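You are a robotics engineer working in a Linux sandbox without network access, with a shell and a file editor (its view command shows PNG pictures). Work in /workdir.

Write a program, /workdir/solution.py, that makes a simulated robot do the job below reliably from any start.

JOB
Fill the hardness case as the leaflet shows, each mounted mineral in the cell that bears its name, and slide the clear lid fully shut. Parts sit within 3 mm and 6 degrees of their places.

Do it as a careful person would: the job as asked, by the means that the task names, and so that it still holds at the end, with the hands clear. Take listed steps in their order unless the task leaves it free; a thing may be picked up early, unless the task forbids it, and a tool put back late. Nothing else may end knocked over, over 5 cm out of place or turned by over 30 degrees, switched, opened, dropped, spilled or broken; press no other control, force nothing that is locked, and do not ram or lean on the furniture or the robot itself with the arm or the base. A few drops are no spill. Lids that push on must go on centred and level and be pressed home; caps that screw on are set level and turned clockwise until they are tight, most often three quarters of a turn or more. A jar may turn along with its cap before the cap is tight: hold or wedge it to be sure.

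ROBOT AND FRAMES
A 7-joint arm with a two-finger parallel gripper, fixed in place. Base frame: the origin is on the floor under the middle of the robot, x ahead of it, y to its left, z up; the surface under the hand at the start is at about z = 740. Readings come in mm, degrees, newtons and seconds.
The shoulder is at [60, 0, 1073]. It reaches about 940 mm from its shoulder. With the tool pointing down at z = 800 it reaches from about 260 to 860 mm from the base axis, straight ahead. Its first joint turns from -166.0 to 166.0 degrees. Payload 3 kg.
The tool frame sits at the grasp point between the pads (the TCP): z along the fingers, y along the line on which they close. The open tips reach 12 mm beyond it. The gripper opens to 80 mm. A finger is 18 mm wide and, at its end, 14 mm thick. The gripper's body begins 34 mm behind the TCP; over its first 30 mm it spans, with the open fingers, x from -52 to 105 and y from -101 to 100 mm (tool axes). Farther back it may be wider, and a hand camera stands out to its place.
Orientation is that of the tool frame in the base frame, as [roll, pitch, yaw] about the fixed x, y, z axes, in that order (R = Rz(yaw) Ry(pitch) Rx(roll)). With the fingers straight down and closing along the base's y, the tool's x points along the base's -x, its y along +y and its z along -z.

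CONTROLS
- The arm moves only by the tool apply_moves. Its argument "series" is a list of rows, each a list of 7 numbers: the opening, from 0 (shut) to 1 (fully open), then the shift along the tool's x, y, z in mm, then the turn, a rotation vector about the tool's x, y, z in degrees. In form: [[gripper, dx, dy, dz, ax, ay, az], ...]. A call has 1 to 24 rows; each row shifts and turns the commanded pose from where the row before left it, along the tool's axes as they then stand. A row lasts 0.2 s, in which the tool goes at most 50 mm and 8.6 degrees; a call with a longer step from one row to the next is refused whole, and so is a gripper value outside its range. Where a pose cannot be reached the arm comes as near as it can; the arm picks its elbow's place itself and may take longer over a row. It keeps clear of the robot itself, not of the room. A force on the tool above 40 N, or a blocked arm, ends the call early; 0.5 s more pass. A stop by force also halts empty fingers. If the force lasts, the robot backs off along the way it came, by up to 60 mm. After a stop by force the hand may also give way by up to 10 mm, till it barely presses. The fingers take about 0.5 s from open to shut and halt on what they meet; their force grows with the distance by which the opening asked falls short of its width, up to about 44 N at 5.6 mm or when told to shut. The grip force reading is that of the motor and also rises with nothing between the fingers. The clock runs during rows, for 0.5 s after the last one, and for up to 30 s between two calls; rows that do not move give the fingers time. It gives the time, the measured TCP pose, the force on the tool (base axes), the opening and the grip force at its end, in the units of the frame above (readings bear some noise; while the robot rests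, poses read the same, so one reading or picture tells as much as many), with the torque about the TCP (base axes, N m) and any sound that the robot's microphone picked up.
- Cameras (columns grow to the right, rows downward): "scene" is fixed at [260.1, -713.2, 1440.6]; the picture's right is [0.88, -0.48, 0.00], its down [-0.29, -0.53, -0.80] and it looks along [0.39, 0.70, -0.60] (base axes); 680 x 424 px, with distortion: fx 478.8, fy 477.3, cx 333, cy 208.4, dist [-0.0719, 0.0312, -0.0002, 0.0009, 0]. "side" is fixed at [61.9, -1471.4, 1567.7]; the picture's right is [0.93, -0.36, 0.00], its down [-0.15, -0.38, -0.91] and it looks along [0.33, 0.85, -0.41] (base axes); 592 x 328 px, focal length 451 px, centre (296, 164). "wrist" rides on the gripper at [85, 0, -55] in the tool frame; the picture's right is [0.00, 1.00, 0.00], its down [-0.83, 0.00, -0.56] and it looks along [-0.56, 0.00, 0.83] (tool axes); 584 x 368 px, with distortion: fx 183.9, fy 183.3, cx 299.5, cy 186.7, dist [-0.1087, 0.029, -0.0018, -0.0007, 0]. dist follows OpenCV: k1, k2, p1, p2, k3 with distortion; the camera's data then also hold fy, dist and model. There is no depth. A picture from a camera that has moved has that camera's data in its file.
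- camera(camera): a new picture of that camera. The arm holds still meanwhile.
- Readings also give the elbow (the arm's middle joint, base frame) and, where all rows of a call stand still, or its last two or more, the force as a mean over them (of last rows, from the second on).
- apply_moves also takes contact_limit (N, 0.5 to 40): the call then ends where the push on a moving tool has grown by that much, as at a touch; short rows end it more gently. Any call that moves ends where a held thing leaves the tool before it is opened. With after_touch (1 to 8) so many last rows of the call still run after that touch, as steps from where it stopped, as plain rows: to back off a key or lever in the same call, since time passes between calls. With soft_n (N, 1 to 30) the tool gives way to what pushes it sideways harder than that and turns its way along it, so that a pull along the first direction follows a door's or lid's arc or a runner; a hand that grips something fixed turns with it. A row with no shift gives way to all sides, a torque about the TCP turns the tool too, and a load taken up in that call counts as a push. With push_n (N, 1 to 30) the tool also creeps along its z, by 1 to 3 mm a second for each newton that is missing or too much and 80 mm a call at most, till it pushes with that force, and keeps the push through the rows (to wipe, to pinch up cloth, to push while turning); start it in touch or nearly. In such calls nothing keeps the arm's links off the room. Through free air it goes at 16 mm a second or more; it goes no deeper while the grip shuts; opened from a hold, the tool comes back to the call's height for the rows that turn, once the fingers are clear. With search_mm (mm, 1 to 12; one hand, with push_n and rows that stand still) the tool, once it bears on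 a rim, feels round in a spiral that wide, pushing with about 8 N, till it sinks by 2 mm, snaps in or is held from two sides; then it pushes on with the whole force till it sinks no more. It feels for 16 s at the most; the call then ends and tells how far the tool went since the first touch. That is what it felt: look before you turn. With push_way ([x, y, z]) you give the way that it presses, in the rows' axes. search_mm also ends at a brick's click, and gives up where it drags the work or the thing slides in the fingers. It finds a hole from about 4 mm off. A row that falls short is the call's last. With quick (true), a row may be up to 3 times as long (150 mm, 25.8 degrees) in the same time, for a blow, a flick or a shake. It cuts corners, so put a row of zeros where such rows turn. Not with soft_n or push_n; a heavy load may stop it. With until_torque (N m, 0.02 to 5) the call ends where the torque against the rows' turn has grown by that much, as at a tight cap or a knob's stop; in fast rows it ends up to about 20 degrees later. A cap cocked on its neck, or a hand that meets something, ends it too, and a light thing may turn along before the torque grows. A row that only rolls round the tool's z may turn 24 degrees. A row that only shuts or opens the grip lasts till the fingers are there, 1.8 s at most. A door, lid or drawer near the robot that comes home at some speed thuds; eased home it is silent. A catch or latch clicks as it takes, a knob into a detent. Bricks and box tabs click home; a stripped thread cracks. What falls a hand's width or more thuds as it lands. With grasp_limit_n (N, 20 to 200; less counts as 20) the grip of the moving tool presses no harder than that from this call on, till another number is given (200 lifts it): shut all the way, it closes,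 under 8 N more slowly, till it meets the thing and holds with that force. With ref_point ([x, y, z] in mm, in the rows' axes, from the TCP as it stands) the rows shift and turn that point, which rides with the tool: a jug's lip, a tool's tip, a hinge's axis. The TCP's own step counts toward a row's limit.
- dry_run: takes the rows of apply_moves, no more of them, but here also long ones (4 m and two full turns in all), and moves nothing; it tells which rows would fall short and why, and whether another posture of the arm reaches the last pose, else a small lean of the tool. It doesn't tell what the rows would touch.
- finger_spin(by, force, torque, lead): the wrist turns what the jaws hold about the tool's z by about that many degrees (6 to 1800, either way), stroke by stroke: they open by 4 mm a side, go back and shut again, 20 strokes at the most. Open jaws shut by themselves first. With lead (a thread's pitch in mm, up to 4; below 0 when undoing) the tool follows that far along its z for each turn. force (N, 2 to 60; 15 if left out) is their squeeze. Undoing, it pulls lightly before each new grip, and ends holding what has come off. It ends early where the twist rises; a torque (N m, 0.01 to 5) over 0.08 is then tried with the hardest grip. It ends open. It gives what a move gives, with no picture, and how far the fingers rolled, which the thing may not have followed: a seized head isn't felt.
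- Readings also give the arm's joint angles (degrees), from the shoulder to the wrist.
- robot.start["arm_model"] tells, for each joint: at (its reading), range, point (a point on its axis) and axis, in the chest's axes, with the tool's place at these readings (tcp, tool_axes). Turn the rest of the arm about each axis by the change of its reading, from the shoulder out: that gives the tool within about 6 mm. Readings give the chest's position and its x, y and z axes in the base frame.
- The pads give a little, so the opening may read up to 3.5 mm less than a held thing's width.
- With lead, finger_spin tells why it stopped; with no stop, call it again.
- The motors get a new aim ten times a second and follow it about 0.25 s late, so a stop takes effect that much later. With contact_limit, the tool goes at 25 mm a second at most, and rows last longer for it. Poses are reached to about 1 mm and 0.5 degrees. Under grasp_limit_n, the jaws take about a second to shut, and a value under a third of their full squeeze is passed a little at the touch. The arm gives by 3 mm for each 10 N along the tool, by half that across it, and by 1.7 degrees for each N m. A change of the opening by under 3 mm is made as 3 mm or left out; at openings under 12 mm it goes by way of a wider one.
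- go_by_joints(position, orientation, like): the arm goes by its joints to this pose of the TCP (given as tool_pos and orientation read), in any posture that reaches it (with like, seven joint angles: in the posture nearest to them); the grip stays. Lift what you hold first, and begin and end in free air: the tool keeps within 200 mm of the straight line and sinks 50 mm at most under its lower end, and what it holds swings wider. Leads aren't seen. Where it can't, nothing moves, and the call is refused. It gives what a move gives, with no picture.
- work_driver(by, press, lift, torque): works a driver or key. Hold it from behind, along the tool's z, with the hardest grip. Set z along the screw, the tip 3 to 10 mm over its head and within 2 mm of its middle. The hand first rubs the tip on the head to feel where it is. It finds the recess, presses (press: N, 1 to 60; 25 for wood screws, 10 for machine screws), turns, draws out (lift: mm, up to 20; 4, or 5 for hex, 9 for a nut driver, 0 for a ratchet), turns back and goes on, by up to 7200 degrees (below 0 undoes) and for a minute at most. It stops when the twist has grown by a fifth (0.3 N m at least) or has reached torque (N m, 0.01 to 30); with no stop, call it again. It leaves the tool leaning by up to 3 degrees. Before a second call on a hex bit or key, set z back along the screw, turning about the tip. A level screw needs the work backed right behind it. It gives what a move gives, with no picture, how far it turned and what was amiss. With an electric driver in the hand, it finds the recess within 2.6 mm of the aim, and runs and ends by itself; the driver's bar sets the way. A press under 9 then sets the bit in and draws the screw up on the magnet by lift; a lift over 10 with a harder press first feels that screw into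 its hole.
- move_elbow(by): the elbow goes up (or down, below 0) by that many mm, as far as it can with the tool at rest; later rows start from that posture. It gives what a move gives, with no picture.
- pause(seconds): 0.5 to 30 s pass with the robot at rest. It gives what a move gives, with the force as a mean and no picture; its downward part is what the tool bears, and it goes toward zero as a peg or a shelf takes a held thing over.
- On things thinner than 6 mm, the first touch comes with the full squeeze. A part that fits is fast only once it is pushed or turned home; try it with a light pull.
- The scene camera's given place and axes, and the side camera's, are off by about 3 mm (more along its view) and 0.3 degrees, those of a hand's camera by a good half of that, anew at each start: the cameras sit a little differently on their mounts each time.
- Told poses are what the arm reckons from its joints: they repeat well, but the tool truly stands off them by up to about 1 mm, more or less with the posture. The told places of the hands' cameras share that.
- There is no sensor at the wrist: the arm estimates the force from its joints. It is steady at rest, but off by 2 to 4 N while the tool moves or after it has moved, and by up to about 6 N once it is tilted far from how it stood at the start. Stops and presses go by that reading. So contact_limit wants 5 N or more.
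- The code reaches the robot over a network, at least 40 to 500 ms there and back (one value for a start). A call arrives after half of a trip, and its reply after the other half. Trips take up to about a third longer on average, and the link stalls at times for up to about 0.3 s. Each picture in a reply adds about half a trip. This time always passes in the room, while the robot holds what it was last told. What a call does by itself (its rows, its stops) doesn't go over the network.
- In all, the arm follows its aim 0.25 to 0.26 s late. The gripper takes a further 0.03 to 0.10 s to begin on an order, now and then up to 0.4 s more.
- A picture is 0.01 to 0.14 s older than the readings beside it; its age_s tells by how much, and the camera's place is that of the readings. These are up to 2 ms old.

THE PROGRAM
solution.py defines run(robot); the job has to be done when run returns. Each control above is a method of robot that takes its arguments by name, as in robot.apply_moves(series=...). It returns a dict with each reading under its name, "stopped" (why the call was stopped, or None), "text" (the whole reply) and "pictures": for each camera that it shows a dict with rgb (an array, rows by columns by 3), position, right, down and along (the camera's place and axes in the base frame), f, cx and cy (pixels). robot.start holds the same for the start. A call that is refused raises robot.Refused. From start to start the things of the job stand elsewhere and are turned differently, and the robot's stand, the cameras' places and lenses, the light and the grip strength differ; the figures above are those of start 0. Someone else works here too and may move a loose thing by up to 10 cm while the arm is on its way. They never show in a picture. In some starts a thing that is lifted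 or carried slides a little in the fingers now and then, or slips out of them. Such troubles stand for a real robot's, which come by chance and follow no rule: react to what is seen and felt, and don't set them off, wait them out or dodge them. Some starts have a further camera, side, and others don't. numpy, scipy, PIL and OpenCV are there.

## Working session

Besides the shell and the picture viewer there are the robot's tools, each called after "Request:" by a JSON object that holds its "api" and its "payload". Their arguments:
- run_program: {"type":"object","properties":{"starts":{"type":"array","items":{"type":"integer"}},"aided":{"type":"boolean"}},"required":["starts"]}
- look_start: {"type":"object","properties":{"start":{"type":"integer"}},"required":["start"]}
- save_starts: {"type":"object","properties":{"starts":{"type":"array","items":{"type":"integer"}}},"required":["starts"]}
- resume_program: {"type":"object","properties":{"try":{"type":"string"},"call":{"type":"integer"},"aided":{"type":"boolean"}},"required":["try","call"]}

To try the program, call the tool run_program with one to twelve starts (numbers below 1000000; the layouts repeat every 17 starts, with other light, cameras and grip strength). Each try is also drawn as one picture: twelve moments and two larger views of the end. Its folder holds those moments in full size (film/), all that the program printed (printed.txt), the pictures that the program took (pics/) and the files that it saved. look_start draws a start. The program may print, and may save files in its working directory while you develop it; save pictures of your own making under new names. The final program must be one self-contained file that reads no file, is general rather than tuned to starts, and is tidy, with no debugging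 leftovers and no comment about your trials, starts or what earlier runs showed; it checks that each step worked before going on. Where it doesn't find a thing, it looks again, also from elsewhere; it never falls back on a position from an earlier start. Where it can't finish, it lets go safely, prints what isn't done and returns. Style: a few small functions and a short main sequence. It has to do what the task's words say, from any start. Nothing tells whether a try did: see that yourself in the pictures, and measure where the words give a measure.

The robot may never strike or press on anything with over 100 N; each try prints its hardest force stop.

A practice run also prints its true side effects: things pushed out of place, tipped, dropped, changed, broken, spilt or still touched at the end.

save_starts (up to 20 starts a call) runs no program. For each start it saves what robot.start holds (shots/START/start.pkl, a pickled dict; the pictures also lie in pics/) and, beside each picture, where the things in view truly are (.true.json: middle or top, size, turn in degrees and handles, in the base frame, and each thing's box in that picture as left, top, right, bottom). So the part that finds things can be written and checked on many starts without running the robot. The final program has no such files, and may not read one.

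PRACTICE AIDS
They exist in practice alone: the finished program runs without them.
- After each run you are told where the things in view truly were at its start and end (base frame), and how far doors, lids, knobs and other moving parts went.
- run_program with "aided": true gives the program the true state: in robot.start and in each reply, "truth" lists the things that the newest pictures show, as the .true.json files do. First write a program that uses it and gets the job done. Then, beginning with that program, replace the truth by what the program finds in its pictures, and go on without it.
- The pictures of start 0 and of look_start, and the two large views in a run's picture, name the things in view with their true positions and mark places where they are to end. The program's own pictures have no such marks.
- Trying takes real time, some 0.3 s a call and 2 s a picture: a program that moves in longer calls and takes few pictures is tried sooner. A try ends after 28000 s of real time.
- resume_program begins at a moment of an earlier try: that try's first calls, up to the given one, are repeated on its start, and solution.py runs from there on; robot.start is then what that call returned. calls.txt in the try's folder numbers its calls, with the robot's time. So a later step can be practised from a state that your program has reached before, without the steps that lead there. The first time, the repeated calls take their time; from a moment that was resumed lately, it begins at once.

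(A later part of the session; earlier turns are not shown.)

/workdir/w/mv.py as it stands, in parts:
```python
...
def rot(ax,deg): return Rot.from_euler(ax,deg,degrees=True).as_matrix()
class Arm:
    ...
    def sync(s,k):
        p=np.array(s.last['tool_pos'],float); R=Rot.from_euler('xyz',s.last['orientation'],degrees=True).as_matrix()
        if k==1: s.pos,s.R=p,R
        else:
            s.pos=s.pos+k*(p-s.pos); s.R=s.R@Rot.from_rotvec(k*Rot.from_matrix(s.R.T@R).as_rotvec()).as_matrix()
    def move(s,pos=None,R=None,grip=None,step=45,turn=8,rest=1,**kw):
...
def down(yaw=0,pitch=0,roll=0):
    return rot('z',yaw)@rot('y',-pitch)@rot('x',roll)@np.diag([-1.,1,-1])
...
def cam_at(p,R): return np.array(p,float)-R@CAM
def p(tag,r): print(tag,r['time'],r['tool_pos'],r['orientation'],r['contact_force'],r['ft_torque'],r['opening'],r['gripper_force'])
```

View /workdir/w/a.png

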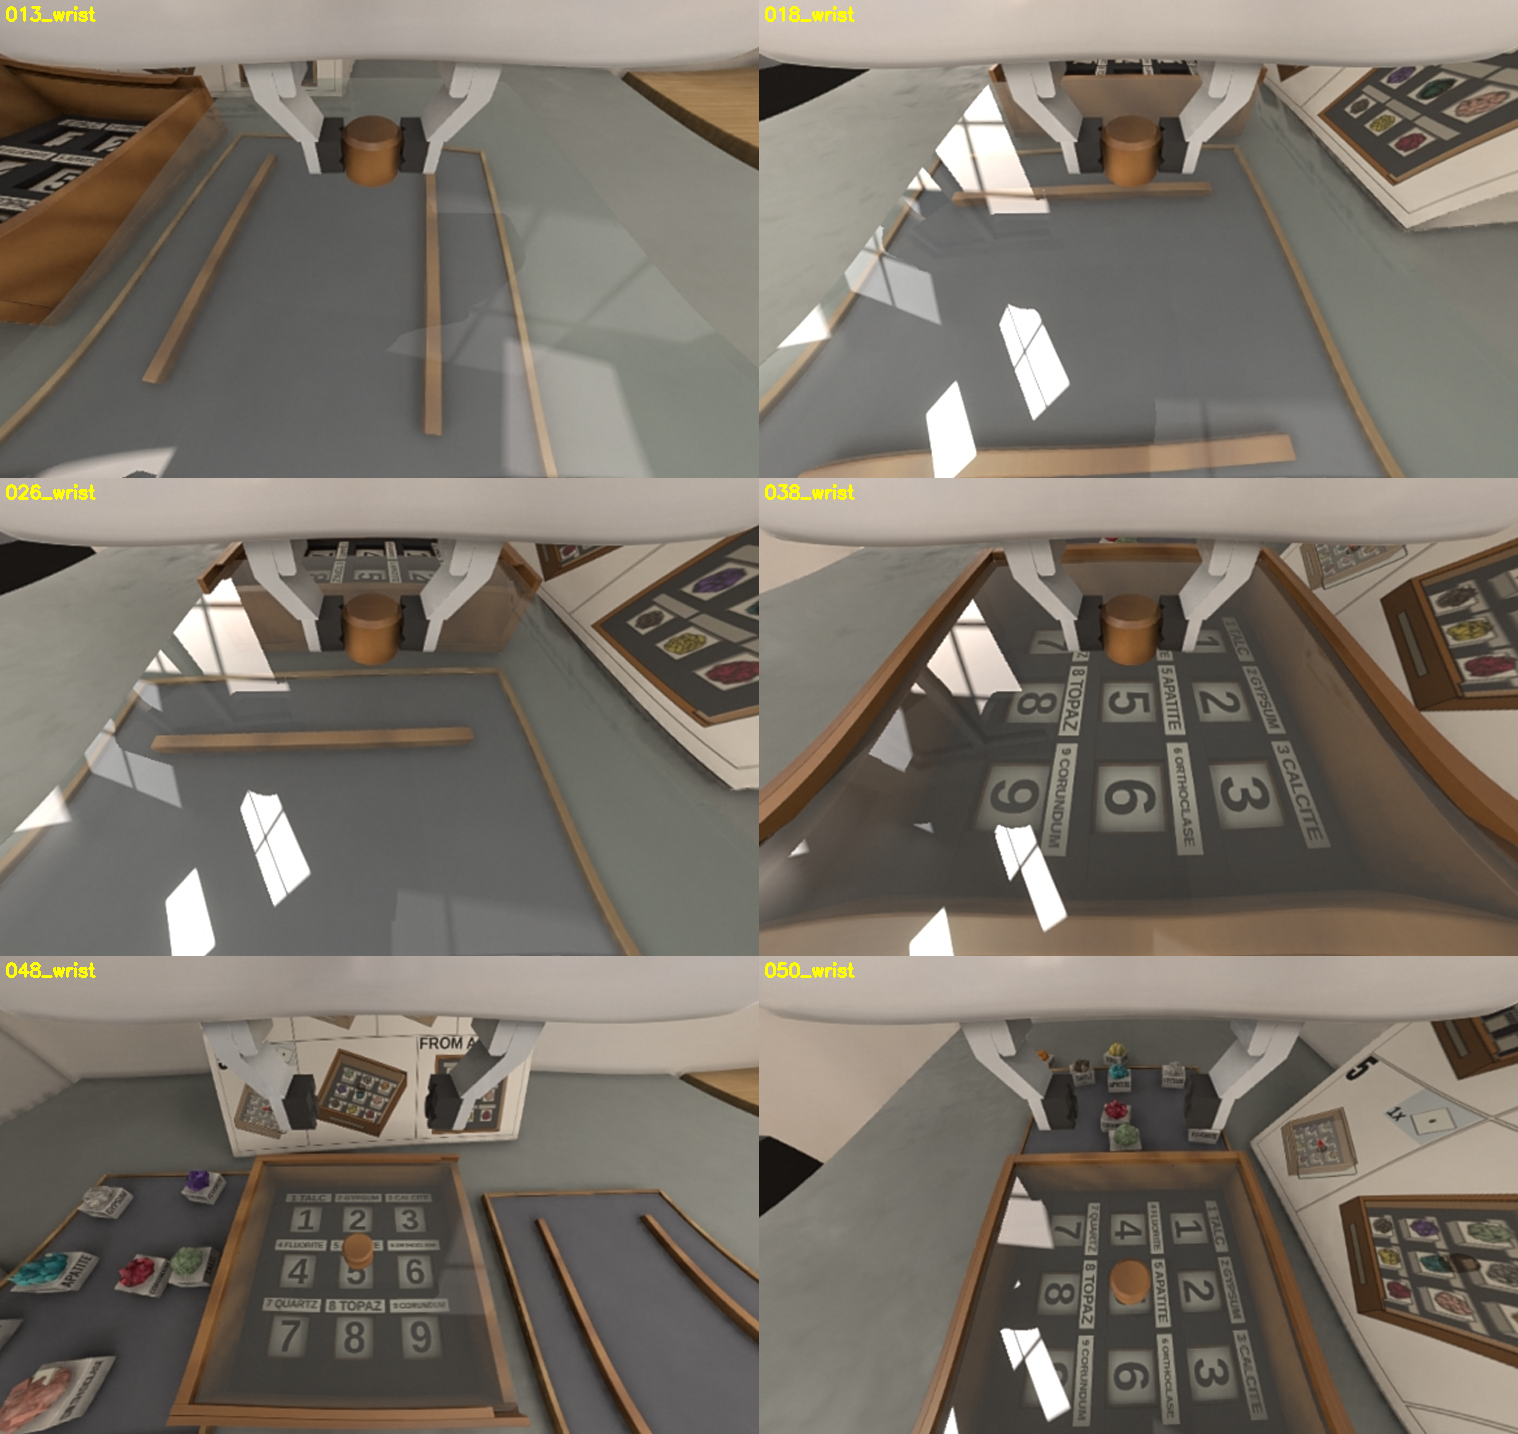

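```bash
cd /workdir; cat w/mv.py > solution.py; cat >> solution.py <<'E'
NAMES='talc gypsum calcite fluorite apatite orthoclase quartz topaz corundum'.split()
def run(robot):
    a=Arm(robot); log=[]; TT={}
    def upd(r):
        for t in r['truth']: TT[t['name']]=t
    upd(robot.start)
    def T(n):
        upd(a.last); t=TT[n]; return np.array(t['centre'][:2]+[0]),t['yaw'],t
    def pic(tag,cam='wrist'):
        r=robot.camera(camera=cam); upd(r); a.last={**a.last,'truth':r['truth']}
        log.append(dict(tag=tag,pic=r['pictures'][cam],truth=dict(TT),state={k:v for k,v in a.last.items() if k not in('truth','pictures')}))
    def view(tag,cam,yaw=0,pitch=0):
        R=down(yaw,pitch); a.move(cam_at(cam,R),R,rest=2); pic(tag)
    try:
        view('over',[520,0,1120],0,-15)
        c,cy,_=T('hardness case')
        view('lid0',[540,c[1]-330,1020],-20,-15)
        l,ly,t=T('sliding lid'); az=np.degrees(np.arctan2(l[1],l[0]-60))
        for k,dy in enumerate((-60,0,60,150)):
            view('lid%d'%(k+1),l+rot('z',az+dy)@[-85,0,915],az+dy,0)
        a.move(a.pos*[1,1,0]+[0,0,900],down(0))
        c,cy,_=T('hardness case')
        for k,(dy,pt) in enumerate(((-70,0),(70,0),(0,-20),(0,0))):
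            view('case%d'%k,c+rot('z',dy)@[-75 if pt==0 else -40,0,915],dy,pt)
        view('min0',[540,c[1]+230,1000],0,-15)
        view('min1',[560,c[1]+380,1000],20,-10)
        for i in (0,2,1,3,5,4,6,8,7):
            n='mounted '+NAMES[i]
            for attempt in range(2):
                m,my,t=T(n)
                if np.hypot(m[0]-60,m[1])>790 or t['tilt']>3: break
                best=None
                for k in range(-1,3):
                    gy=(my+45)%90-45+90*k
                    if not -75<gy<110: continue
                    cl=99
                    for o in NAMES:
                        if o==NAMES[i]: continue
                        d=rot('z',-gy)@(T('mounted '+o)[0]-m)
                        cl=min(cl,np.hypot(max(abs(d[0])-10,0),max(abs(d[1])-44,0))-21)
                    s=min(cl,6)-abs(gy)/30
                    if best is None or s>best[0]: best=(s,gy)
                gy=best[1]; z0=t['foot_top_z'][0]
                a.move(m+[0,0,835],down(gy),grip=1,rest=2); pic('hover '+NAMES[i])
                if np.linalg.norm(T(n)[0]-m)>1.5: print('MOVED',n,m,T(n)[2]); continue
                a.move(m+[0,0,z0+45],grip=42/80,rest=0)
                r=a.move(m+[0,0,z0+22],step=4,contact_limit=8)
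                r=a.move(grip=0,rest=0); p('grip '+n,r)
                r=a.move(m+[0,0,836],step=15); print('  lifted',r['tool_pos'],r['opening'],T(n)[2]['centre'],T(n)[2]['foot_top_z'],T(n)[2]['tilt'])
                if r['opening']<20: print('LOST in lift'); a.move(rest=5); pic('lost'); print(T(n)[2]); continue
                c,cy,_=T('hardness case'); cy+=90; Rz=rot('z',cy)
                col=i%3; cell=Rz@[58*(1-i//3),58*(1-col),0]
                R=down(cy,0,(7,0,-4)[col])
                r=a.move(c+cell+[0,0,836],R,step=30)
                print('  carried',r['tool_pos'],r['opening'],T(n)[2]['centre'],T(n)[2]['foot_top_z'],T(n)[2]['tilt'])
                if r['opening']<20: print('LOST in carry'); a.move(rest=5); pic('lost'); pic('lost','scene'); print(T(n)[2]); continue
                c,cy,_=T('hardness case')
                a.move(c+cell+[0,0,765]-R[:,2]*22,R,step=15,rest=2); pic('above '+NAMES[i])
                print('  above',r['opening'],T(n)[2])
                r=a.move(c+cell+[0,0,748+(3.5,.5,2.5)[col]]-R[:,2]*22,R,step=2.5,contact_limit=6); p('  set',r)
                if r['stopped'] and r['tool_pos'][2]>776:
                    r=a.last=robot.apply_moves(series=[[0,0,0,0,0,0,0]]*3,push_n=8,search_mm=4); a.sync(1); print('  search',r['text'].replace('\n',' | '))
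                r=a.move(grip=39/80,rest=1); p('  open',r)
                r=a.move(a.pos-R[:,2]*20,step=10,rest=0); r=a.move(a.pos*[1,1,0]+[0,0,836],down(cy+90)); 
                pic('placed '+NAMES[i])
                c2,cy2,_=T('hardness case'); t=T(n)[2]
                print('  placed',n,np.round(T(n)[0]-c2-cell,1),t['foot_top_z'],t['tilt'],(t['yaw']-cy2+45)%90-45,'case',c2-c)
                break
        c,cy,_=T('hardness case')
        view('full0',c+[-40,0,930],0,-20)
        view('full1',c+[0,-140,900],90,0)
    finally:
        pickle.dump(log,open('log.pkl','wb'))
E
```

```text
(no output)
```

Request:
{"api": "run_program", "payload": {"starts": [0,1,2,3,4,5], "aided": true}}

```text
start 0: the program ran to its end; ended at 278 s after 156 calls; force stops 0; side effects: none; picture: runs/007_start0/film.png
truly, at the start (base frame, mm): hardness case middle [680.0, -22.0, 771.0], turned -91.0 degrees; mounted talc middle [680.0, 154.0, 768.0], turned -86.0 degrees; mounted gypsum middle [758.0, 306.0, 766.0], turned -97.0 degrees; mounted calcite middle [538.0, 377.0, 756.0], turned 171.0 degrees; mounted fluorite middle [779.0, 183.0, 766.0], turned -10.0 degrees; mounted apatite middle [674.0, 296.0, 767.0], turned -179.0 degrees; mounted orthoclase middle [586.0, 220.0, 766.0], turned 2.0 degrees; mounted quartz middle [615.0, 318.0, 766.0], turned -166.0 degrees; mounted topaz middle [669.0, 389.0, 759.0], turned 60.0 degrees; mounted corundum middle [670.0, 203.0, 766.0], turned 83.0 degrees; sliding lid middle [653.0, -316.0, 769.0], turned 9.0 degrees
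truly, at the end (base frame, mm): hardness case middle [678.0, -28.0, 771.0], turned -91.0 degrees; mounted talc middle [737.0, 29.0, 769.0], turned 179.0 degrees; mounted gypsum middle [736.0, -29.0, 767.0], turned -91.0 degrees; mounted calcite middle [735.0, -86.0, 766.0], turned 179.0 degrees; mounted fluorite middle [679.0, 30.0, 767.0], turned -1.0 degrees; mounted apatite middle [678.0, -27.0, 768.0], turned 179.0 degrees; mounted orthoclase middle [678.0, -85.0, 767.0], turned -1.0 degrees; mounted quartz middle [621.0, 31.0, 767.0], turned 179.0 degrees; mounted topaz middle [620.0, -27.0, 769.0], turned 89.0 degrees; mounted corundum middle [620.0, -84.0, 768.0], turned 89.0 degrees; sliding lid middle [653.0, -316.0, 769.0], turned 9.0 degrees; lid board middle [645.0, -287.0, 748.0], turned -89.0 degrees; hardness case leaflet middle [955.0, -29.0, 873.0], turned -85.0 degrees; mineral board middle [680.0, 231.0, 746.0], turned -90.0 degrees
8.9] [0.5, 1.9, 3.2] [-0.02, 0.24, -0.02] 33.1 44.1
  open 203.4 [623.2, 34.4, 772.9] [173.2, 0.0, 178.9] [0.4, 1.0, 2.7] [-0.1, 0.18, 0.16] 39.1 0.1
  placed mounted quartz [-0. -0.  0.] [750.0, 784.0] 0 0.0 case [0. 0. 0.]
grip mounted corundum 214.2 [669.8, 203.1, 770.4] [179.9, -0.2, 173.0] [1.0, -1.3, 1.6] [0.1, 0.23, 0.06] 33.1 43.6
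  lifted [670.1, 202.9, 835.7] 33.1 [670.0, 203.0, 832.0] [814.0, 849.0] 0
  carried [621.6, -80.0, 836.2] 33.1 [622.0, -80.0, 832.0] [813.0, 851.0] 4
  above 33.1 {'name': 'mounted corundum', 'centre': [622.0, -77.0, 782.0], 'size': [34.0, 34.0, 35.0], 'yaw': 89.0, 'tilt': 4, 'foot_top_z': [764.0, 801.0]}
   stopped: stopped in row 6: the force on the tool changed by as much as was asked; the commanded pose now lies on the row's line, as far along as the tool got
  set 223.8 [621.4, -77.4, 777.3] [-175.9, 0.0, 179.2] [-0.1, -1.3, 1.0] [0.12, 0.17, 0.11] 33.1 43.7
  search time: 241.5 | tool_pos: [619.3, -83.9, 772.3] | orientation: [-176.4, 0.0, 178.0] | contact_force: [0.4, -0.3, 8.3] | mean force: [-0.09, 0.43, 7.65] | ft_torque: [0.2, 0.37, 0.02] | opening: 33.1 | gripper_force: 43.8 | joint angles: [18.3, 36.5, -24.1, 121.5, 23.9, 26.5, -21.1] | elbow: [306.1, 46.1, 1282.0] | joints allow a turn about the tool's z of: [160.0, -240.0] | the tool went since the first touch: [-2.0, -6.1, -0.2] | chest position: [-0.2, -0.0, 1073.0] | chest axes: [[1.0, 0.0, 0.0002], [0.0, 1.0, 0.0], [-0.0002, 0.0, 1.0]]
  open 243.8 [619.4, -83.8, 772.3] [-176.4, 0.0, 178.0] [0.7, 0.2, 0.9] [0.12, 0.32, -0.03] 39.1 0.1
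  placed mounted corundum [1. 1. 0.] [750.0, 785.0] 0 0.0 case [-2. -6.  0.]
grip mounted topaz 256.2 [669.3, 389.0, 763.2] [-179.7, 0.1, 150.0] [1.2, -0.5, 5.6] [-0.05, 0.24, 0.17] 33.1 44.5
  lifted [668.6, 388.0, 835.9] 33.1 [669.0, 388.0, 831.0] [812.0, 850.0] 0
  carried [619.4, -27.2, 834.1] 33.1 [620.0, -27.0, 829.0] [810.0, 848.0] 0
  above 33.1 {'name': 'mounted topaz', 'centre': [620.0, -27.0, 781.0], 'size': [34.0, 34.0, 37.0], 'yaw': 89.0, 'tilt': 0, 'foot_top_z': [762.0, 800.0]}
   stopped: stopped in row 8: the force on the tool changed by as much as was asked; the commanded pose now lies on the row's line, as far along as the tool got
  set 267.2 [619.7, -26.6, 773.6] [-179.9, 0.1, 179.0] [0.1, 0.0, 1.2] [-0.05, 0.16, 0.06] 33.1 44.3
  open 268.6 [619.7, -26.6, 773.6] [-179.9, 0.1, 179.0] [0.4, -0.1, 0.6] [-0.05, 0.14, 0.07] 39.1 0.0
  placed mounted topaz [-0. -0.  0.] [750.0, 787.0] 0 0.0 case [0. 0. 0.]

start 1: the program ran to its end; ended at 239 s after 145 calls; force stops 0; side effects: none; picture: runs/007_start1/film.png
truly, at the start (base frame, mm): hardness case middle [562.0, 19.0, 771.0], turned -95.0 degrees; mounted talc middle [772.0, 431.0, 759.0], turned 119.0 degrees; mounted gypsum middle [541.0, 427.0, 757.0], turned 83.0 degrees; mounted calcite middle [574.0, 281.0, 765.0], turned -145.0 degrees; mounted fluorite middle [708.0, 204.0, 766.0], turned -81.0 degrees; mounted apatite middle [724.0, 369.0, 767.0], turned -105.0 degrees; mounted orthoclase middle [598.0, 195.0, 766.0], turned 85.0 degrees; mounted quartz middle [732.0, 295.0, 766.0], turned -79.0 degrees; mounted topaz middle [534.0, 368.0, 768.0], turned -67.0 degrees; mounted corundum middle [656.0, 224.0, 766.0], turned -92.0 degrees; sliding lid middle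 [502.0, -333.0, 769.0], turned 14.0 degrees
truly, at the end (base frame, mm): hardness case middle [548.0, 22.0, 771.0], turned -99.0 degrees; mounted talc middle [772.0, 431.0, 759.0], turned 119.0 degrees; mounted gypsum middle [606.0, 14.0, 767.0], turned -9.0 degrees; mounted calcite middle [597.0, -44.0, 766.0], turned 171.0 degrees; mounted fluorite middle [557.0, 79.0, 767.0], turned -99.0 degrees; mounted apatite middle [548.0, 22.0, 768.0], turned -99.0 degrees; mounted orthoclase middle [539.0, -34.0, 767.0], turned 81.0 degrees; mounted quartz middle [500.0, 89.0, 767.0], turned -99.0 degrees; mounted topaz middle [491.0, 31.0, 769.0], turned -99.0 degrees; mounted corundum middle [482.0, -25.0, 768.0], turned -99.0 degrees; sliding lid middle [502.0, -333.0, 769.0], turned 14.0 degrees; lid board middle [594.0, -297.0, 748.0], turned -87.0 degrees; mineral board middle [630.0, 280.0, 746.0], turned -90.0 degrees; hardness case leaflet middle [909.0, 148.0, 873.0], turned -86.0 degrees
 the force on the tool changed by as much as was asked; the commanded pose now lies on the row's line, as far along as the tool got
  set 186.7 [489.7, -20.0, 777.2] [-175.8, -0.1, 172.0] [-0.6, -0.9, 1.3] [0.22, 0.06, -0.04] 32.6 35.6
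  search time: 203.7 | tool_pos: [484.2, -25.0, 776.8] | orientation: [-176.2, 0.3, 170.7] | contact_force: [-3.3, -2.7, 8.0] | mean force: [-0.2, 0.15, 7.75] | ft_torque: [0.22, 0.03, -0.01] | opening: 32.6 | gripper_force: 35.9 | joint angles: [-0.1, 19.2, -3.9, 149.3, -12.5, 12.0, 17.8] | elbow: [241.9, -6.0, 1343.9] | joints allow a turn about the tool's z of: [160.0, -270.0] | the tool went since the first touch: [-5.9, -4.9, -0.4] | chest position: [-0.3, 0.0, 1073.1] | chest axes: [[1.0, 0.0, 0.0002], [0.0, 1.0, 0.0], [-0.0002, 0.0, 1.0]]
  open 205.3 [484.0, -24.9, 776.7] [-176.1, 0.3, 170.7] [-0.3, 0.8, -0.8] [0.0, -0.01, -0.07] 38.8 0.0
  placed mounted corundum [0.5 1.4 0. ] [750.0, 785.0] 0 0.0 case [-6. -6.  0.]
grip mounted topaz 214.9 [535.1, 367.8, 770.9] [180.0, 0.1, -157.1] [-0.6, -0.8, 0.6] [0.26, -0.04, -0.01] 33.0 35.8
  lifted [534.4, 367.8, 835.7] 33.0 [534.0, 367.0, 833.0] [814.0, 851.0] 0
  carried [491.7, 31.8, 836.6] 33.0 [490.0, 31.0, 833.0] [815.0, 852.0] 0
  above 33.0 {'name': 'mounted topaz', 'centre': [490.0, 31.0, 784.0], 'size': [34.0, 34.0, 37.0], 'yaw': -99.0, 'tilt': 0, 'foot_top_z': [765.0, 802.0]}
   stopped: stopped in row 7: the force on the tool changed by as much as was asked; the commanded pose now lies on the row's line, as far along as the tool got
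  set 223.8 [492.4, 31.4, 777.3] [-179.8, 0.0, 170.8] [0.6, -1.8, 2.5] [0.19, -0.2, -0.02] 33.0 36.1
  search time: 230.1 | tool_pos: [492.2, 31.6, 772.1] | orientation: [-179.8, -0.3, 170.9] | contact_force: [-2.1, 0.8, 1.5] | mean force: [0.44, -1.59, 8.09] | ft_torque: [-0.05, -0.28, -0.11] | opening: 33.0 | gripper_force: 35.7 | joint angles: [1.3, 20.8, 2.1, 147.7, -4.2, 11.9, 16.5] | elbow: [249.0, 7.0, 1339.0] | joints allow a turn about the tool's z of: [150.0, -270.0] | the tool went since the first touch: [-0.4, 0.3, 0.3] | chest position: [-0.3, 0.0, 1073.1] | chest axes: [[1.0, 0.0, 0.0002], [0.0, 1.0, 0.0], [-0.0002, 0.0, 1.0]] | stopped in row 3: it sank and bears again, or is held from two sides; the commanded pose is now the measured one
  open 231.3 [492.4, 31.7, 771.8] [-179.8, -0.3, 170.9] [-1.8, 1.8, 0.2] [-0.12, -0.25, -0.11] 39.1 0.1
  placed mounted topaz [ 0.3 -0.1  0. ] [750.0, 787.0] 0 0.0 case [-1.  0.  0.]

start 2: the program ran to its end; ended at 219 s after 135 calls; force stops 0; side effects: none; picture: runs/007_start2/film.png
truly, at the start (base frame, mm): hardness case middle [751.0, -28.0, 771.0], turned -88.0 degrees; mounted talc middle [730.0, 154.0, 768.0], turned -86.0 degrees; mounted gypsum middle [825.0, 304.0, 766.0], turned -97.0 degrees; mounted calcite middle [652.0, 230.0, 765.0], turned -88.0 degrees; mounted fluorite middle [726.0, 284.0, 766.0], turned -63.0 degrees; mounted apatite middle [828.0, 380.0, 758.0], turned -122.0 degrees; mounted orthoclase middle [652.0, 154.0, 766.0], turned -84.0 degrees; mounted quartz middle [808.0, 184.0, 766.0], turned -108.0 degrees; mounted topaz middle [710.0, 226.0, 768.0], turned 6.0 degrees; mounted corundum middle [675.0, 385.0, 757.0], turned 93.0 degrees; sliding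 lid middle [713.0, -408.0, 767.0], turned 10.0 degrees
truly, at the end (base frame, mm): hardness case middle [746.0, -37.0, 771.0], turned -90.0 degrees; mounted talc middle [804.0, 21.0, 769.0], turned -90.0 degrees; mounted gypsum middle [825.0, 304.0, 766.0], turned -97.0 degrees; mounted calcite middle [804.0, -95.0, 771.0], turned -83.0 degrees; mounted fluorite middle [746.0, 21.0, 767.0], turned -90.0 degrees; mounted apatite middle [828.0, 380.0, 758.0], turned -122.0 degrees; mounted orthoclase middle [745.0, -95.0, 767.0], turned -90.0 degrees; mounted quartz middle [688.0, 20.0, 767.0], turned -90.0 degrees; mounted topaz middle [688.0, -37.0, 769.0], turned 0.0 degrees; mounted corundum middle [688.0, -95.0, 768.0], turned 0.0 degrees; sliding lid middle [713.0, -408.0, 767.0], turned 10.0 degrees; lid board middle [717.0, -312.0, 748.0], turned -103.0 degrees; hardness case leaflet middle [1031.0, -44.0, 873.0], turned -89.0 degrees; mineral board middle [730.0, 230.0, 746.0], turned -90.0 degrees
ool; the commanded pose is now the measured one
  carried [679.5, 220.2, 836.8] 0.0 [678.0, 258.0, 766.0] [749.0, 784.0] 0
LOST in carry
{'name': 'mounted corundum', 'centre': [678.0, 258.0, 766.0], 'size': [34.0, 34.0, 35.0], 'yaw': 93.0, 'tilt': 0, 'foot_top_z': [749.0, 784.0]}
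grip mounted corundum 175.9 [677.4, 258.1, 771.5] [180.0, 0.1, -87.1] [0.1, 0.3, 0.0] [-0.11, 0.14, 0.11] 33.1 33.0
  lifted [678.2, 257.7, 836.0] 33.1 [678.0, 258.0, 831.0] [813.0, 848.0] 0
  carried [688.8, -95.7, 836.5] 33.1 [689.0, -96.0, 831.0] [813.0, 850.0] 4
  above 33.1 {'name': 'mounted corundum', 'centre': [689.0, -93.0, 782.0], 'size': [34.0, 34.0, 35.0], 'yaw': 0.0, 'tilt': 4, 'foot_top_z': [763.0, 801.0]}
   stopped: stopped in row 6: the force on the tool changed by as much as was asked; the commanded pose now lies on the row's line, as far along as the tool got
  set 185.3 [688.4, -93.4, 778.8] [-176.0, 0.1, -179.8] [-0.6, 0.4, 0.3] [-0.14, -0.04, 0.0] 33.1 33.5
  search time: 187.9 | tool_pos: [687.7, -94.1, 773.6] | orientation: [-176.6, -0.1, -179.2] | contact_force: [-0.3, -0.4, 0.8] | mean force: [-1.69, 0.19, 5.36] | ft_torque: [-0.02, -0.02, 0.1] | opening: 33.1 | gripper_force: 33.5 | joint angles: [-5.1, 40.8, -3.1, 106.6, -2.6, 32.3, -6.1] | elbow: [327.1, -28.1, 1258.0] | joints allow a turn about the tool's z of: [160.0, -230.0] | the tool went since the first touch: [-0.5, -0.6, -5.1] | chest position: [0.1, 0.2, 1073.1] | chest axes: [[1.0, 0.0, 0.0], [0.0, 1.0, 0.0], [0.0, 0.0, 1.0]] | stopped in row 3: it sank and bears again, or is held from two sides; the commanded pose is now the measured one
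  open 189.2 [687.7, -94.1, 773.6] [-176.6, -0.1, -179.2] [-0.3, -0.7, 0.7] [-0.02, 0.01, 0.09] 39.1 0.0
  placed mounted corundum [0. 0. 0.] [750.0, 785.0] 0 0.0 case [0. 0. 0.]
grip mounted topaz 199.5 [710.1, 226.4, 770.2] [-179.9, 0.0, -173.0] [0.7, -0.6, 1.6] [-0.09, 0.07, 0.06] 33.1 33.1
  lifted [710.5, 225.3, 835.8] 33.1 [710.0, 225.0, 833.0] [814.0, 852.0] 0
  carried [688.1, -37.7, 836.3] 33.1 [688.0, -38.0, 833.0] [815.0, 852.0] 0
  above 33.1 {'name': 'mounted topaz', 'centre': [688.0, -37.0, 784.0], 'size': [34.0, 34.0, 37.0], 'yaw': 0.0, 'tilt': 0, 'foot_top_z': [765.0, 803.0]}
  set 208.6 [687.9, -36.8, 771.4] [-179.9, 0.0, 180.0] [0.2, -0.5, 1.5] [0.0, 0.0, 0.21] 33.1 32.9
  open 209.9 [688.0, -36.7, 770.4] [-179.9, 0.0, 180.0] [0.2, -0.8, 2.0] [0.04, 0.04, 0.28] 39.1 0.1
  placed mounted topaz [0. 0. 0.] [750.0, 787.0] 0 0.0 case [0. 0. 0.]

start 3: the program ran to its end; ended at 213 s after 143 calls; force stops 0; side effects: none; picture: runs/007_start3/film.png
truly, at the start (base frame, mm): hardness case middle [629.0, 17.0, 771.0], turned -90.0 degrees; mounted talc middle [658.0, 315.0, 768.0], turned 89.0 degrees; mounted gypsum middle [591.0, 439.0, 757.0], turned 33.0 degrees; mounted calcite middle [576.0, 317.0, 765.0], turned -75.0 degrees; mounted fluorite middle [708.0, 204.0, 766.0], turned -81.0 degrees; mounted apatite middle [715.0, 359.0, 767.0], turned 153.0 degrees; mounted orthoclase middle [552.0, 204.0, 766.0], turned -84.0 degrees; mounted quartz middle [767.0, 437.0, 757.0], turned 54.0 degrees; mounted topaz middle [492.0, 428.0, 759.0], turned -46.0 degrees; mounted corundum middle [523.0, 262.0, 766.0], turned -179.0 degrees; sliding lid middle [551.0, -285.0, 769.0], turned 109.0 degrees; lid board middle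 [607.0, -267.0, 748.0], turned -95.0 degrees
truly, at the end (base frame, mm): hardness case middle [570.0, 32.0, 771.0], turned -88.0 degrees; mounted talc middle [626.0, 91.0, 769.0], turned 92.0 degrees; mounted gypsum middle [629.0, 34.0, 767.0], turned 2.0 degrees; mounted calcite middle [630.0, -23.0, 766.0], turned -88.0 degrees; mounted fluorite middle [568.0, 90.0, 767.0], turned -88.0 degrees; mounted apatite middle [570.0, 32.0, 768.0], turned -178.0 degrees; mounted orthoclase middle [572.0, -25.0, 767.0], turned -178.0 degrees; mounted quartz middle [767.0, 437.0, 757.0], turned 54.0 degrees; mounted topaz middle [511.0, 31.0, 769.0], turned -88.0 degrees; mounted corundum middle [514.0, -27.0, 768.0], turned -178.0 degrees; sliding lid middle [551.0, -285.0, 769.0], turned 109.0 degrees; lid board middle [607.0, -267.0, 748.0], turned -95.0 degrees; hardness case leaflet middle [894.0, 14.0, 873.0], turned -92.0 degrees; mineral board middle [629.0, 283.0, 746.0], turned -90.0 degrees
much as was asked; the commanded pose now lies on the row's line, as far along as the tool got
  set 148.8 [568.8, 32.2, 772.8] [-179.8, 0.0, -179.2] [-1.4, -0.4, 0.1] [0.14, -0.36, 0.13] 33.0 35.8
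  open 149.8 [568.7, 32.2, 772.7] [-179.7, 0.0, -179.2] [-1.8, -0.3, -0.1] [0.12, -0.37, 0.13] 39.2 0.0
  placed mounted apatite [ 0. -1.  0.] [750.0, 785.0] 0 0.0 case [0. 0. 0.]
grip mounted corundum 158.6 [521.3, 262.8, 771.8] [179.9, -0.1, -178.9] [0.0, 0.0, 2.8] [0.04, -0.22, 0.08] 33.0 35.7
  lifted [522.2, 262.7, 836.0] 33.0 [523.0, 262.0, 831.0] [813.0, 848.0] 0
  carried [511.7, -26.8, 835.9] 33.0 [512.0, -28.0, 830.0] [812.0, 849.0] 4
  above 33.0 {'name': 'mounted corundum', 'centre': [513.0, -27.0, 781.0], 'size': [34.0, 34.0, 35.0], 'yaw': -179.0, 'tilt': 4, 'foot_top_z': [763.0, 800.0]}
  set 166.9 [512.2, -25.4, 773.7] [-176.2, -0.1, -178.9] [-1.7, -0.3, 3.3] [0.03, -0.18, 0.27] 33.0 36.6
  open 168.3 [512.2, -25.4, 773.7] [-176.1, -0.1, -178.9] [-0.6, -0.4, 0.1] [-0.03, -0.25, 0.29] 39.2 0.0
  placed mounted corundum [1. 1. 0.] [750.0, 785.0] 0 0.0 case [0. 0. 0.]
grip mounted topaz 178.0 [493.1, 427.7, 764.2] [-179.6, 0.4, -136.2] [1.3, 0.0, 3.6] [0.19, -0.22, 0.13] 33.3 36.1
  lifted [492.7, 426.9, 835.0] 33.3 [492.0, 425.0, 829.0] [811.0, 848.0] 0
  carried [512.0, 30.6, 834.2] 33.3 [510.0, 30.0, 829.0] [810.0, 848.0] 1
  above 33.3 {'name': 'mounted topaz', 'centre': [510.0, 30.0, 781.0], 'size': [34.0, 34.0, 37.0], 'yaw': -90.0, 'tilt': 1, 'foot_top_z': [762.0, 800.0]}
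   stopped: stopped in row 5: the force on the tool changed by as much as was asked; the commanded pose now lies on the row's line, as far along as the tool got
  set 186.8 [511.4, 30.7, 779.8] [180.0, -0.3, -179.1] [-1.4, -1.2, -0.1] [0.21, -0.34, 0.06] 33.3 35.9
  search time: 204.5 | tool_pos: [512.9, 32.1, 773.8] | orientation: [180.0, 0.2, -177.5] | contact_force: [0.9, -0.1, 5.0] | mean force: [-0.64, -0.11, 7.62] | ft_torque: [-0.12, -0.13, 0.1] | opening: 33.3 | gripper_force: 35.9 | joint angles: [20.9, 23.1, -13.0, 143.7, 20.4, 14.5, -13.4] | elbow: [251.2, 53.0, 1331.9] | joints allow a turn about the tool's z of: [160.0, -260.0] | the tool went since the first touch: [0.9, 0.5, -0.1] | chest position: [-0.1, 0.1, 1073.0] | chest axes: [[1.0, 0.0, 0.0001], [0.0, 1.0, 0.0], [-0.0001, 0.0, 1.0]]
  open 205.9 [512.7, 32.1, 773.7] [180.0, 0.1, -177.5] [0.0, 0.5, 0.3] [-0.07, -0.15, 0.08] 39.2 0.2
  placed mounted topaz [-1.  0.  0.] [750.0, 787.0] 0 0.0 case [1. 0. 0.]

start 4: the program ran to its end; ended at 244 s after 144 calls; force stops 0; side effects: none; picture: runs/007_start4/film.png
truly, at the start (base frame, mm): hardness case middle [614.0, 6.0, 771.0], turned -89.0 degrees; mounted talc middle [640.0, 438.0, 759.0], turned -72.0 degrees; mounted gypsum middle [764.0, 429.0, 757.0], turned -87.0 degrees; mounted calcite middle [579.0, 434.0, 756.0], turned 178.0 degrees; mounted fluorite middle [647.0, 192.0, 766.0], turned -90.0 degrees; mounted apatite middle [542.0, 368.0, 767.0], turned -160.0 degrees; mounted orthoclase middle [562.0, 224.0, 766.0], turned -17.0 degrees; mounted quartz middle [653.0, 339.0, 766.0], turned -35.0 degrees; mounted topaz middle [562.0, 296.0, 768.0], turned -115.0 degrees; mounted corundum middle [729.0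, 357.0, 766.0], turned -166.0 degrees; sliding lid middle [581.0, -335.0, 769.0], turned 33.0 degrees; mineral board middle [630.0, 280.0, 746.0], turned -90.0 degrees
truly, at the end (base frame, mm): hardness case middle [610.0, -2.0, 771.0], turned -89.0 degrees; mounted talc middle [667.0, 57.0, 769.0], turned -90.0 degrees; mounted gypsum middle [764.0, 429.0, 757.0], turned -87.0 degrees; mounted calcite middle [669.0, -58.0, 766.0], turned -179.0 degrees; mounted fluorite middle [609.0, 56.0, 767.0], turned -90.0 degrees; mounted apatite middle [611.0, -2.0, 768.0], turned -179.0 degrees; mounted orthoclase middle [610.0, -59.0, 767.0], turned 1.0 degrees; mounted quartz middle [552.0, 56.0, 767.0], turned 0.0 degrees; mounted topaz middle [552.0, -3.0, 769.0], turned -89.0 degrees; mounted corundum middle [552.0, -60.0, 768.0], turned -179.0 degrees; sliding lid middle [581.0, -335.0, 769.0], turned 33.0 degrees; lid board middle [624.0, -271.0, 748.0], turned -96.0 degrees; hardness case leaflet middle [874.0, 130.0, 873.0], turned -90.0 degrees; mineral board middle [630.0, 283.0, 746.0], turned -90.0 degrees
e commanded pose is now the measured one
  open 175.9 [554.5, 62.0, 773.5] [173.7, 0.1, -179.5] [2.5, -0.2, 1.7] [0.18, 0.03, -0.11] 39.2 0.1
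  placed mounted quartz [0. 0. 0.] [750.0, 784.0] 0 0.0 case [0. 0. 0.]
grip mounted corundum 186.8 [729.0, 358.2, 771.3] [-179.9, 0.0, -166.0] [1.0, 0.3, 3.3] [0.07, -0.01, -0.24] 33.3 26.1
  lifted [728.8, 358.2, 836.9] 33.3 [729.0, 358.0, 832.0] [814.0, 849.0] 0
  carried [557.5, -53.3, 836.0] 33.3 [557.0, -54.0, 831.0] [813.0, 850.0] 4
  above 33.3 {'name': 'mounted corundum', 'centre': [557.0, -52.0, 782.0], 'size': [34.0, 34.0, 35.0], 'yaw': -179.0, 'tilt': 4, 'foot_top_z': [763.0, 801.0]}
   stopped: stopped in row 5: the force on the tool changed by as much as was asked; the commanded pose now lies on the row's line, as far along as the tool got
  set 197.1 [557.2, -51.2, 777.8] [-176.1, 0.3, -179.1] [0.0, -0.3, 1.2] [0.12, -0.05, -0.29] 33.3 25.8
  search time: 211.3 | tool_pos: [552.0, -59.5, 772.8] | orientation: [-176.4, 0.4, -179.0] | contact_force: [2.2, 3.5, 9.8] | mean force: [1.78, 0.87, 8.25] | ft_torque: [-0.08, 0.12, -0.17] | opening: 33.3 | gripper_force: 26.0 | joint angles: [0.7, 26.2, -6.6, 136.8, -2.2, 16.3, -4.1] | elbow: [273.1, -6.8, 1320.1] | joints allow a turn about the tool's z of: [170.0, -250.0] | the tool went since the first touch: [-5.2, -8.1, -0.3] | chest position: [-0.1, 0.2, 1072.9] | chest axes: [[1.0, 0.0, 0.0002], [0.0, 1.0, 0.0], [-0.0002, 0.0, 1.0]]
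  open 213.2 [552.1, -59.6, 772.7] [-176.4, 0.4, -179.0] [1.5, 1.4, -0.2] [-0.19, -0.07, -0.2] 39.2 0.1
  placed mounted corundum [-1.  1.  0.] [750.0, 785.0] 0 0.0 case [-4. -8.  0.]
grip mounted topaz 224.2 [562.1, 297.7, 771.3] [180.0, -0.2, 154.8] [1.6, 1.6, 3.6] [-0.2, 0.11, -0.11] 33.3 26.1
  lifted [562.8, 297.9, 836.1] 33.3 [562.0, 298.0, 832.0] [814.0, 851.0] 0
  carried [552.2, -2.8, 837.1] 33.3 [552.0, -3.0, 833.0] [815.0, 852.0] 0
  above 33.3 {'name': 'mounted topaz', 'centre': [552.0, -3.0, 784.0], 'size': [34.0, 34.0, 37.0], 'yaw': -89.0, 'tilt': 0, 'foot_top_z': [765.0, 803.0]}
   stopped: stopped in row 8: the force on the tool changed by as much as was asked; the commanded pose now lies on the row's line, as far along as the tool got
  set 234.2 [552.2, -2.6, 772.4] [180.0, -0.2, -178.9] [1.9, 1.2, 1.4] [-0.07, -0.03, -0.25] 33.3 26.4
  open 235.4 [552.2, -2.7, 772.4] [-179.9, -0.2, -178.9] [2.0, 0.5, 1.3] [-0.1, -0.02, -0.24] 39.2 0.0
  placed mounted topaz [-0.  0.  0.] [750.0, 787.0] 0 0.0 case [0. 0. 0.]

start 5: the program ran to its end; ended at 228 s after 157 calls; force stops 0; side effects: none; picture: runs/007_start5/film.png
truly, at the start (base frame, mm): hardness case middle [667.0, -37.0, 771.0], turned -91.0 degrees; mounted talc middle [674.0, 319.0, 768.0], turned -33.0 degrees; mounted gypsum middle [734.0, 388.0, 757.0], turned 66.0 degrees; mounted calcite middle [578.0, 251.0, 765.0], turned 79.0 degrees; mounted fluorite middle [764.0, 173.0, 766.0], turned -108.0 degrees; mounted apatite middle [568.0, 378.0, 758.0], turned -114.0 degrees; mounted orthoclase middle [606.0, 144.0, 766.0], turned 31.0 degrees; mounted quartz middle [741.0, 250.0, 766.0], turned -4.0 degrees; mounted topaz middle [583.0, 306.0, 768.0],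 turned 21.0 degrees; mounted corundum middle [700.0, 145.0, 766.0], turned 155.0 degrees; sliding lid middle [662.0, -378.0, 769.0], turned 153.0 degrees; mineral board middle [680.0, 230.0, 746.0], turned -90.0 degrees
truly, at the end (base frame, mm): hardness case middle [666.0, -39.0, 771.0], turned -91.0 degrees; mounted talc middle [725.0, 18.0, 769.0], turned -1.0 degrees; mounted gypsum middle [725.0, -40.0, 767.0], turned 90.0 degrees; mounted calcite middle [723.0, -98.0, 766.0], turned 0.0 degrees; mounted fluorite middle [668.0, 19.0, 767.0], turned -91.0 degrees; mounted apatite middle [667.0, -38.0, 768.0], turned -91.0 degrees; mounted orthoclase middle [665.0, -96.0, 767.0], turned -1.0 degrees; mounted quartz middle [609.0, 19.0, 767.0], turned -1.0 degrees; mounted topaz middle [607.0, -37.0, 769.0], turned -1.0 degrees; mounted corundum middle [607.0, -95.0, 768.0], turned 179.0 degrees; sliding lid middle [662.0, -378.0, 769.0], turned 153.0 degrees; lid board middle [678.0, -322.0, 748.0], turned -99.0 degrees; hardness case leaflet middle [963.0, -61.0, 873.0], turned -84.0 degrees; mineral board middle [682.0, 234.0, 746.0], turned -90.0 degrees
 [609.7, 19.6, 774.0] [172.9, 0.2, 178.9] [0.2, 1.4, -1.5] [-0.06, 0.12, 0.03] 33.1 33.9
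  open 174.9 [609.7, 19.7, 774.1] [172.9, 0.2, 178.9] [0.0, 1.4, -1.2] [-0.05, 0.1, 0.03] 39.0 0.1
  placed mounted quartz [-0. -0.  0.] [750.0, 784.0] 0 0.0 case [0. 0. 0.]
grip mounted corundum 183.5 [701.0, 146.8, 770.4] [-179.9, 0.2, 155.1] [-1.3, -0.7, -0.9] [0.15, -0.06, 0.17] 33.1 34.2
  lifted [700.9, 146.8, 836.5] 33.1 [701.0, 147.0, 833.0] [815.0, 850.0] 0
  carried [607.9, -94.0, 835.6] 33.1 [608.0, -94.0, 832.0] [813.0, 851.0] 4
  above 33.1 {'name': 'mounted corundum', 'centre': [608.0, -92.0, 783.0], 'size': [34.0, 34.0, 35.0], 'yaw': 179.0, 'tilt': 4, 'foot_top_z': [764.0, 801.0]}
   stopped: stopped in row 6: the force on the tool changed by as much as was asked; the commanded pose now lies on the row's line, as far along as the tool got
  set 191.8 [607.9, -92.5, 777.4] [-176.0, 0.1, 179.3] [-1.4, 0.8, -0.8] [-0.02, 0.13, 0.03] 33.1 34.2
  search time: 198.9 | tool_pos: [606.8, -95.0, 772.3] | orientation: [-177.0, -0.4, 178.9] | contact_force: [0.7, -3.1, -1.6] | mean force: [-1.32, 0.47, 6.6] | ft_torque: [0.12, 0.16, 0.02] | opening: 33.2 | gripper_force: 33.9 | joint angles: [4.4, 32.8, -12.6, 124.2, 9.2, 24.1, -13.5] | elbow: [299.0, -0.1, 1295.0] | joints allow a turn about the tool's z of: [160.0, -240.0] | the tool went since the first touch: [-0.9, -2.3, -4.8] | chest position: [0.1, -0.1, 1073.1] | chest axes: [[1.0, 0.0, 0.0], [0.0, 1.0, 0.0001], [0.0, -0.0001, 1.0]] | stopped in row 3: it sank and bears again, or is held from two sides; the commanded pose is now the measured one
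  open 200.1 [606.4, -93.6, 772.2] [-177.0, -0.5, 178.8] [0.7, -0.8, -0.6] [0.26, 0.16, 0.03] 39.2 0.0
  placed mounted corundum [0. 1. 0.] [750.0, 785.0] 0 0.0 case [-1. -2.  0.]
grip mounted topaz 209.3 [584.6, 308.6, 770.9] [179.8, 0.0, -159.1] [-0.1, -0.7, -1.5] [0.17, 0.16, 0.16] 33.1 34.1
  lifted [584.4, 308.1, 835.8] 33.1 [583.0, 308.0, 832.0] [814.0, 851.0] 0
  carried [607.6, -38.7, 836.5] 33.1 [607.0, -38.0, 833.0] [814.0, 852.0] 0
  above 33.1 {'name': 'mounted topaz', 'centre': [607.0, -36.0, 784.0], 'size': [34.0, 34.0, 37.0], 'yaw': -1.0, 'tilt': 0, 'foot_top_z': [765.0, 802.0]}
  set 218.5 [608.5, -37.9, 772.0] [180.0, -0.1, 179.0] [-0.4, -1.5, 0.6] [0.22, 0.15, 0.11] 33.1 33.5
  open 219.8 [607.7, -37.4, 771.1] [180.0, -0.1, 179.0] [1.2, -2.2, -2.4] [0.4, 0.29, 0.19] 39.0 0.1
  placed mounted topaz [-1.  1.  0.] [750.0, 787.0] 0 0.0 case [0. 0. 0.]
```

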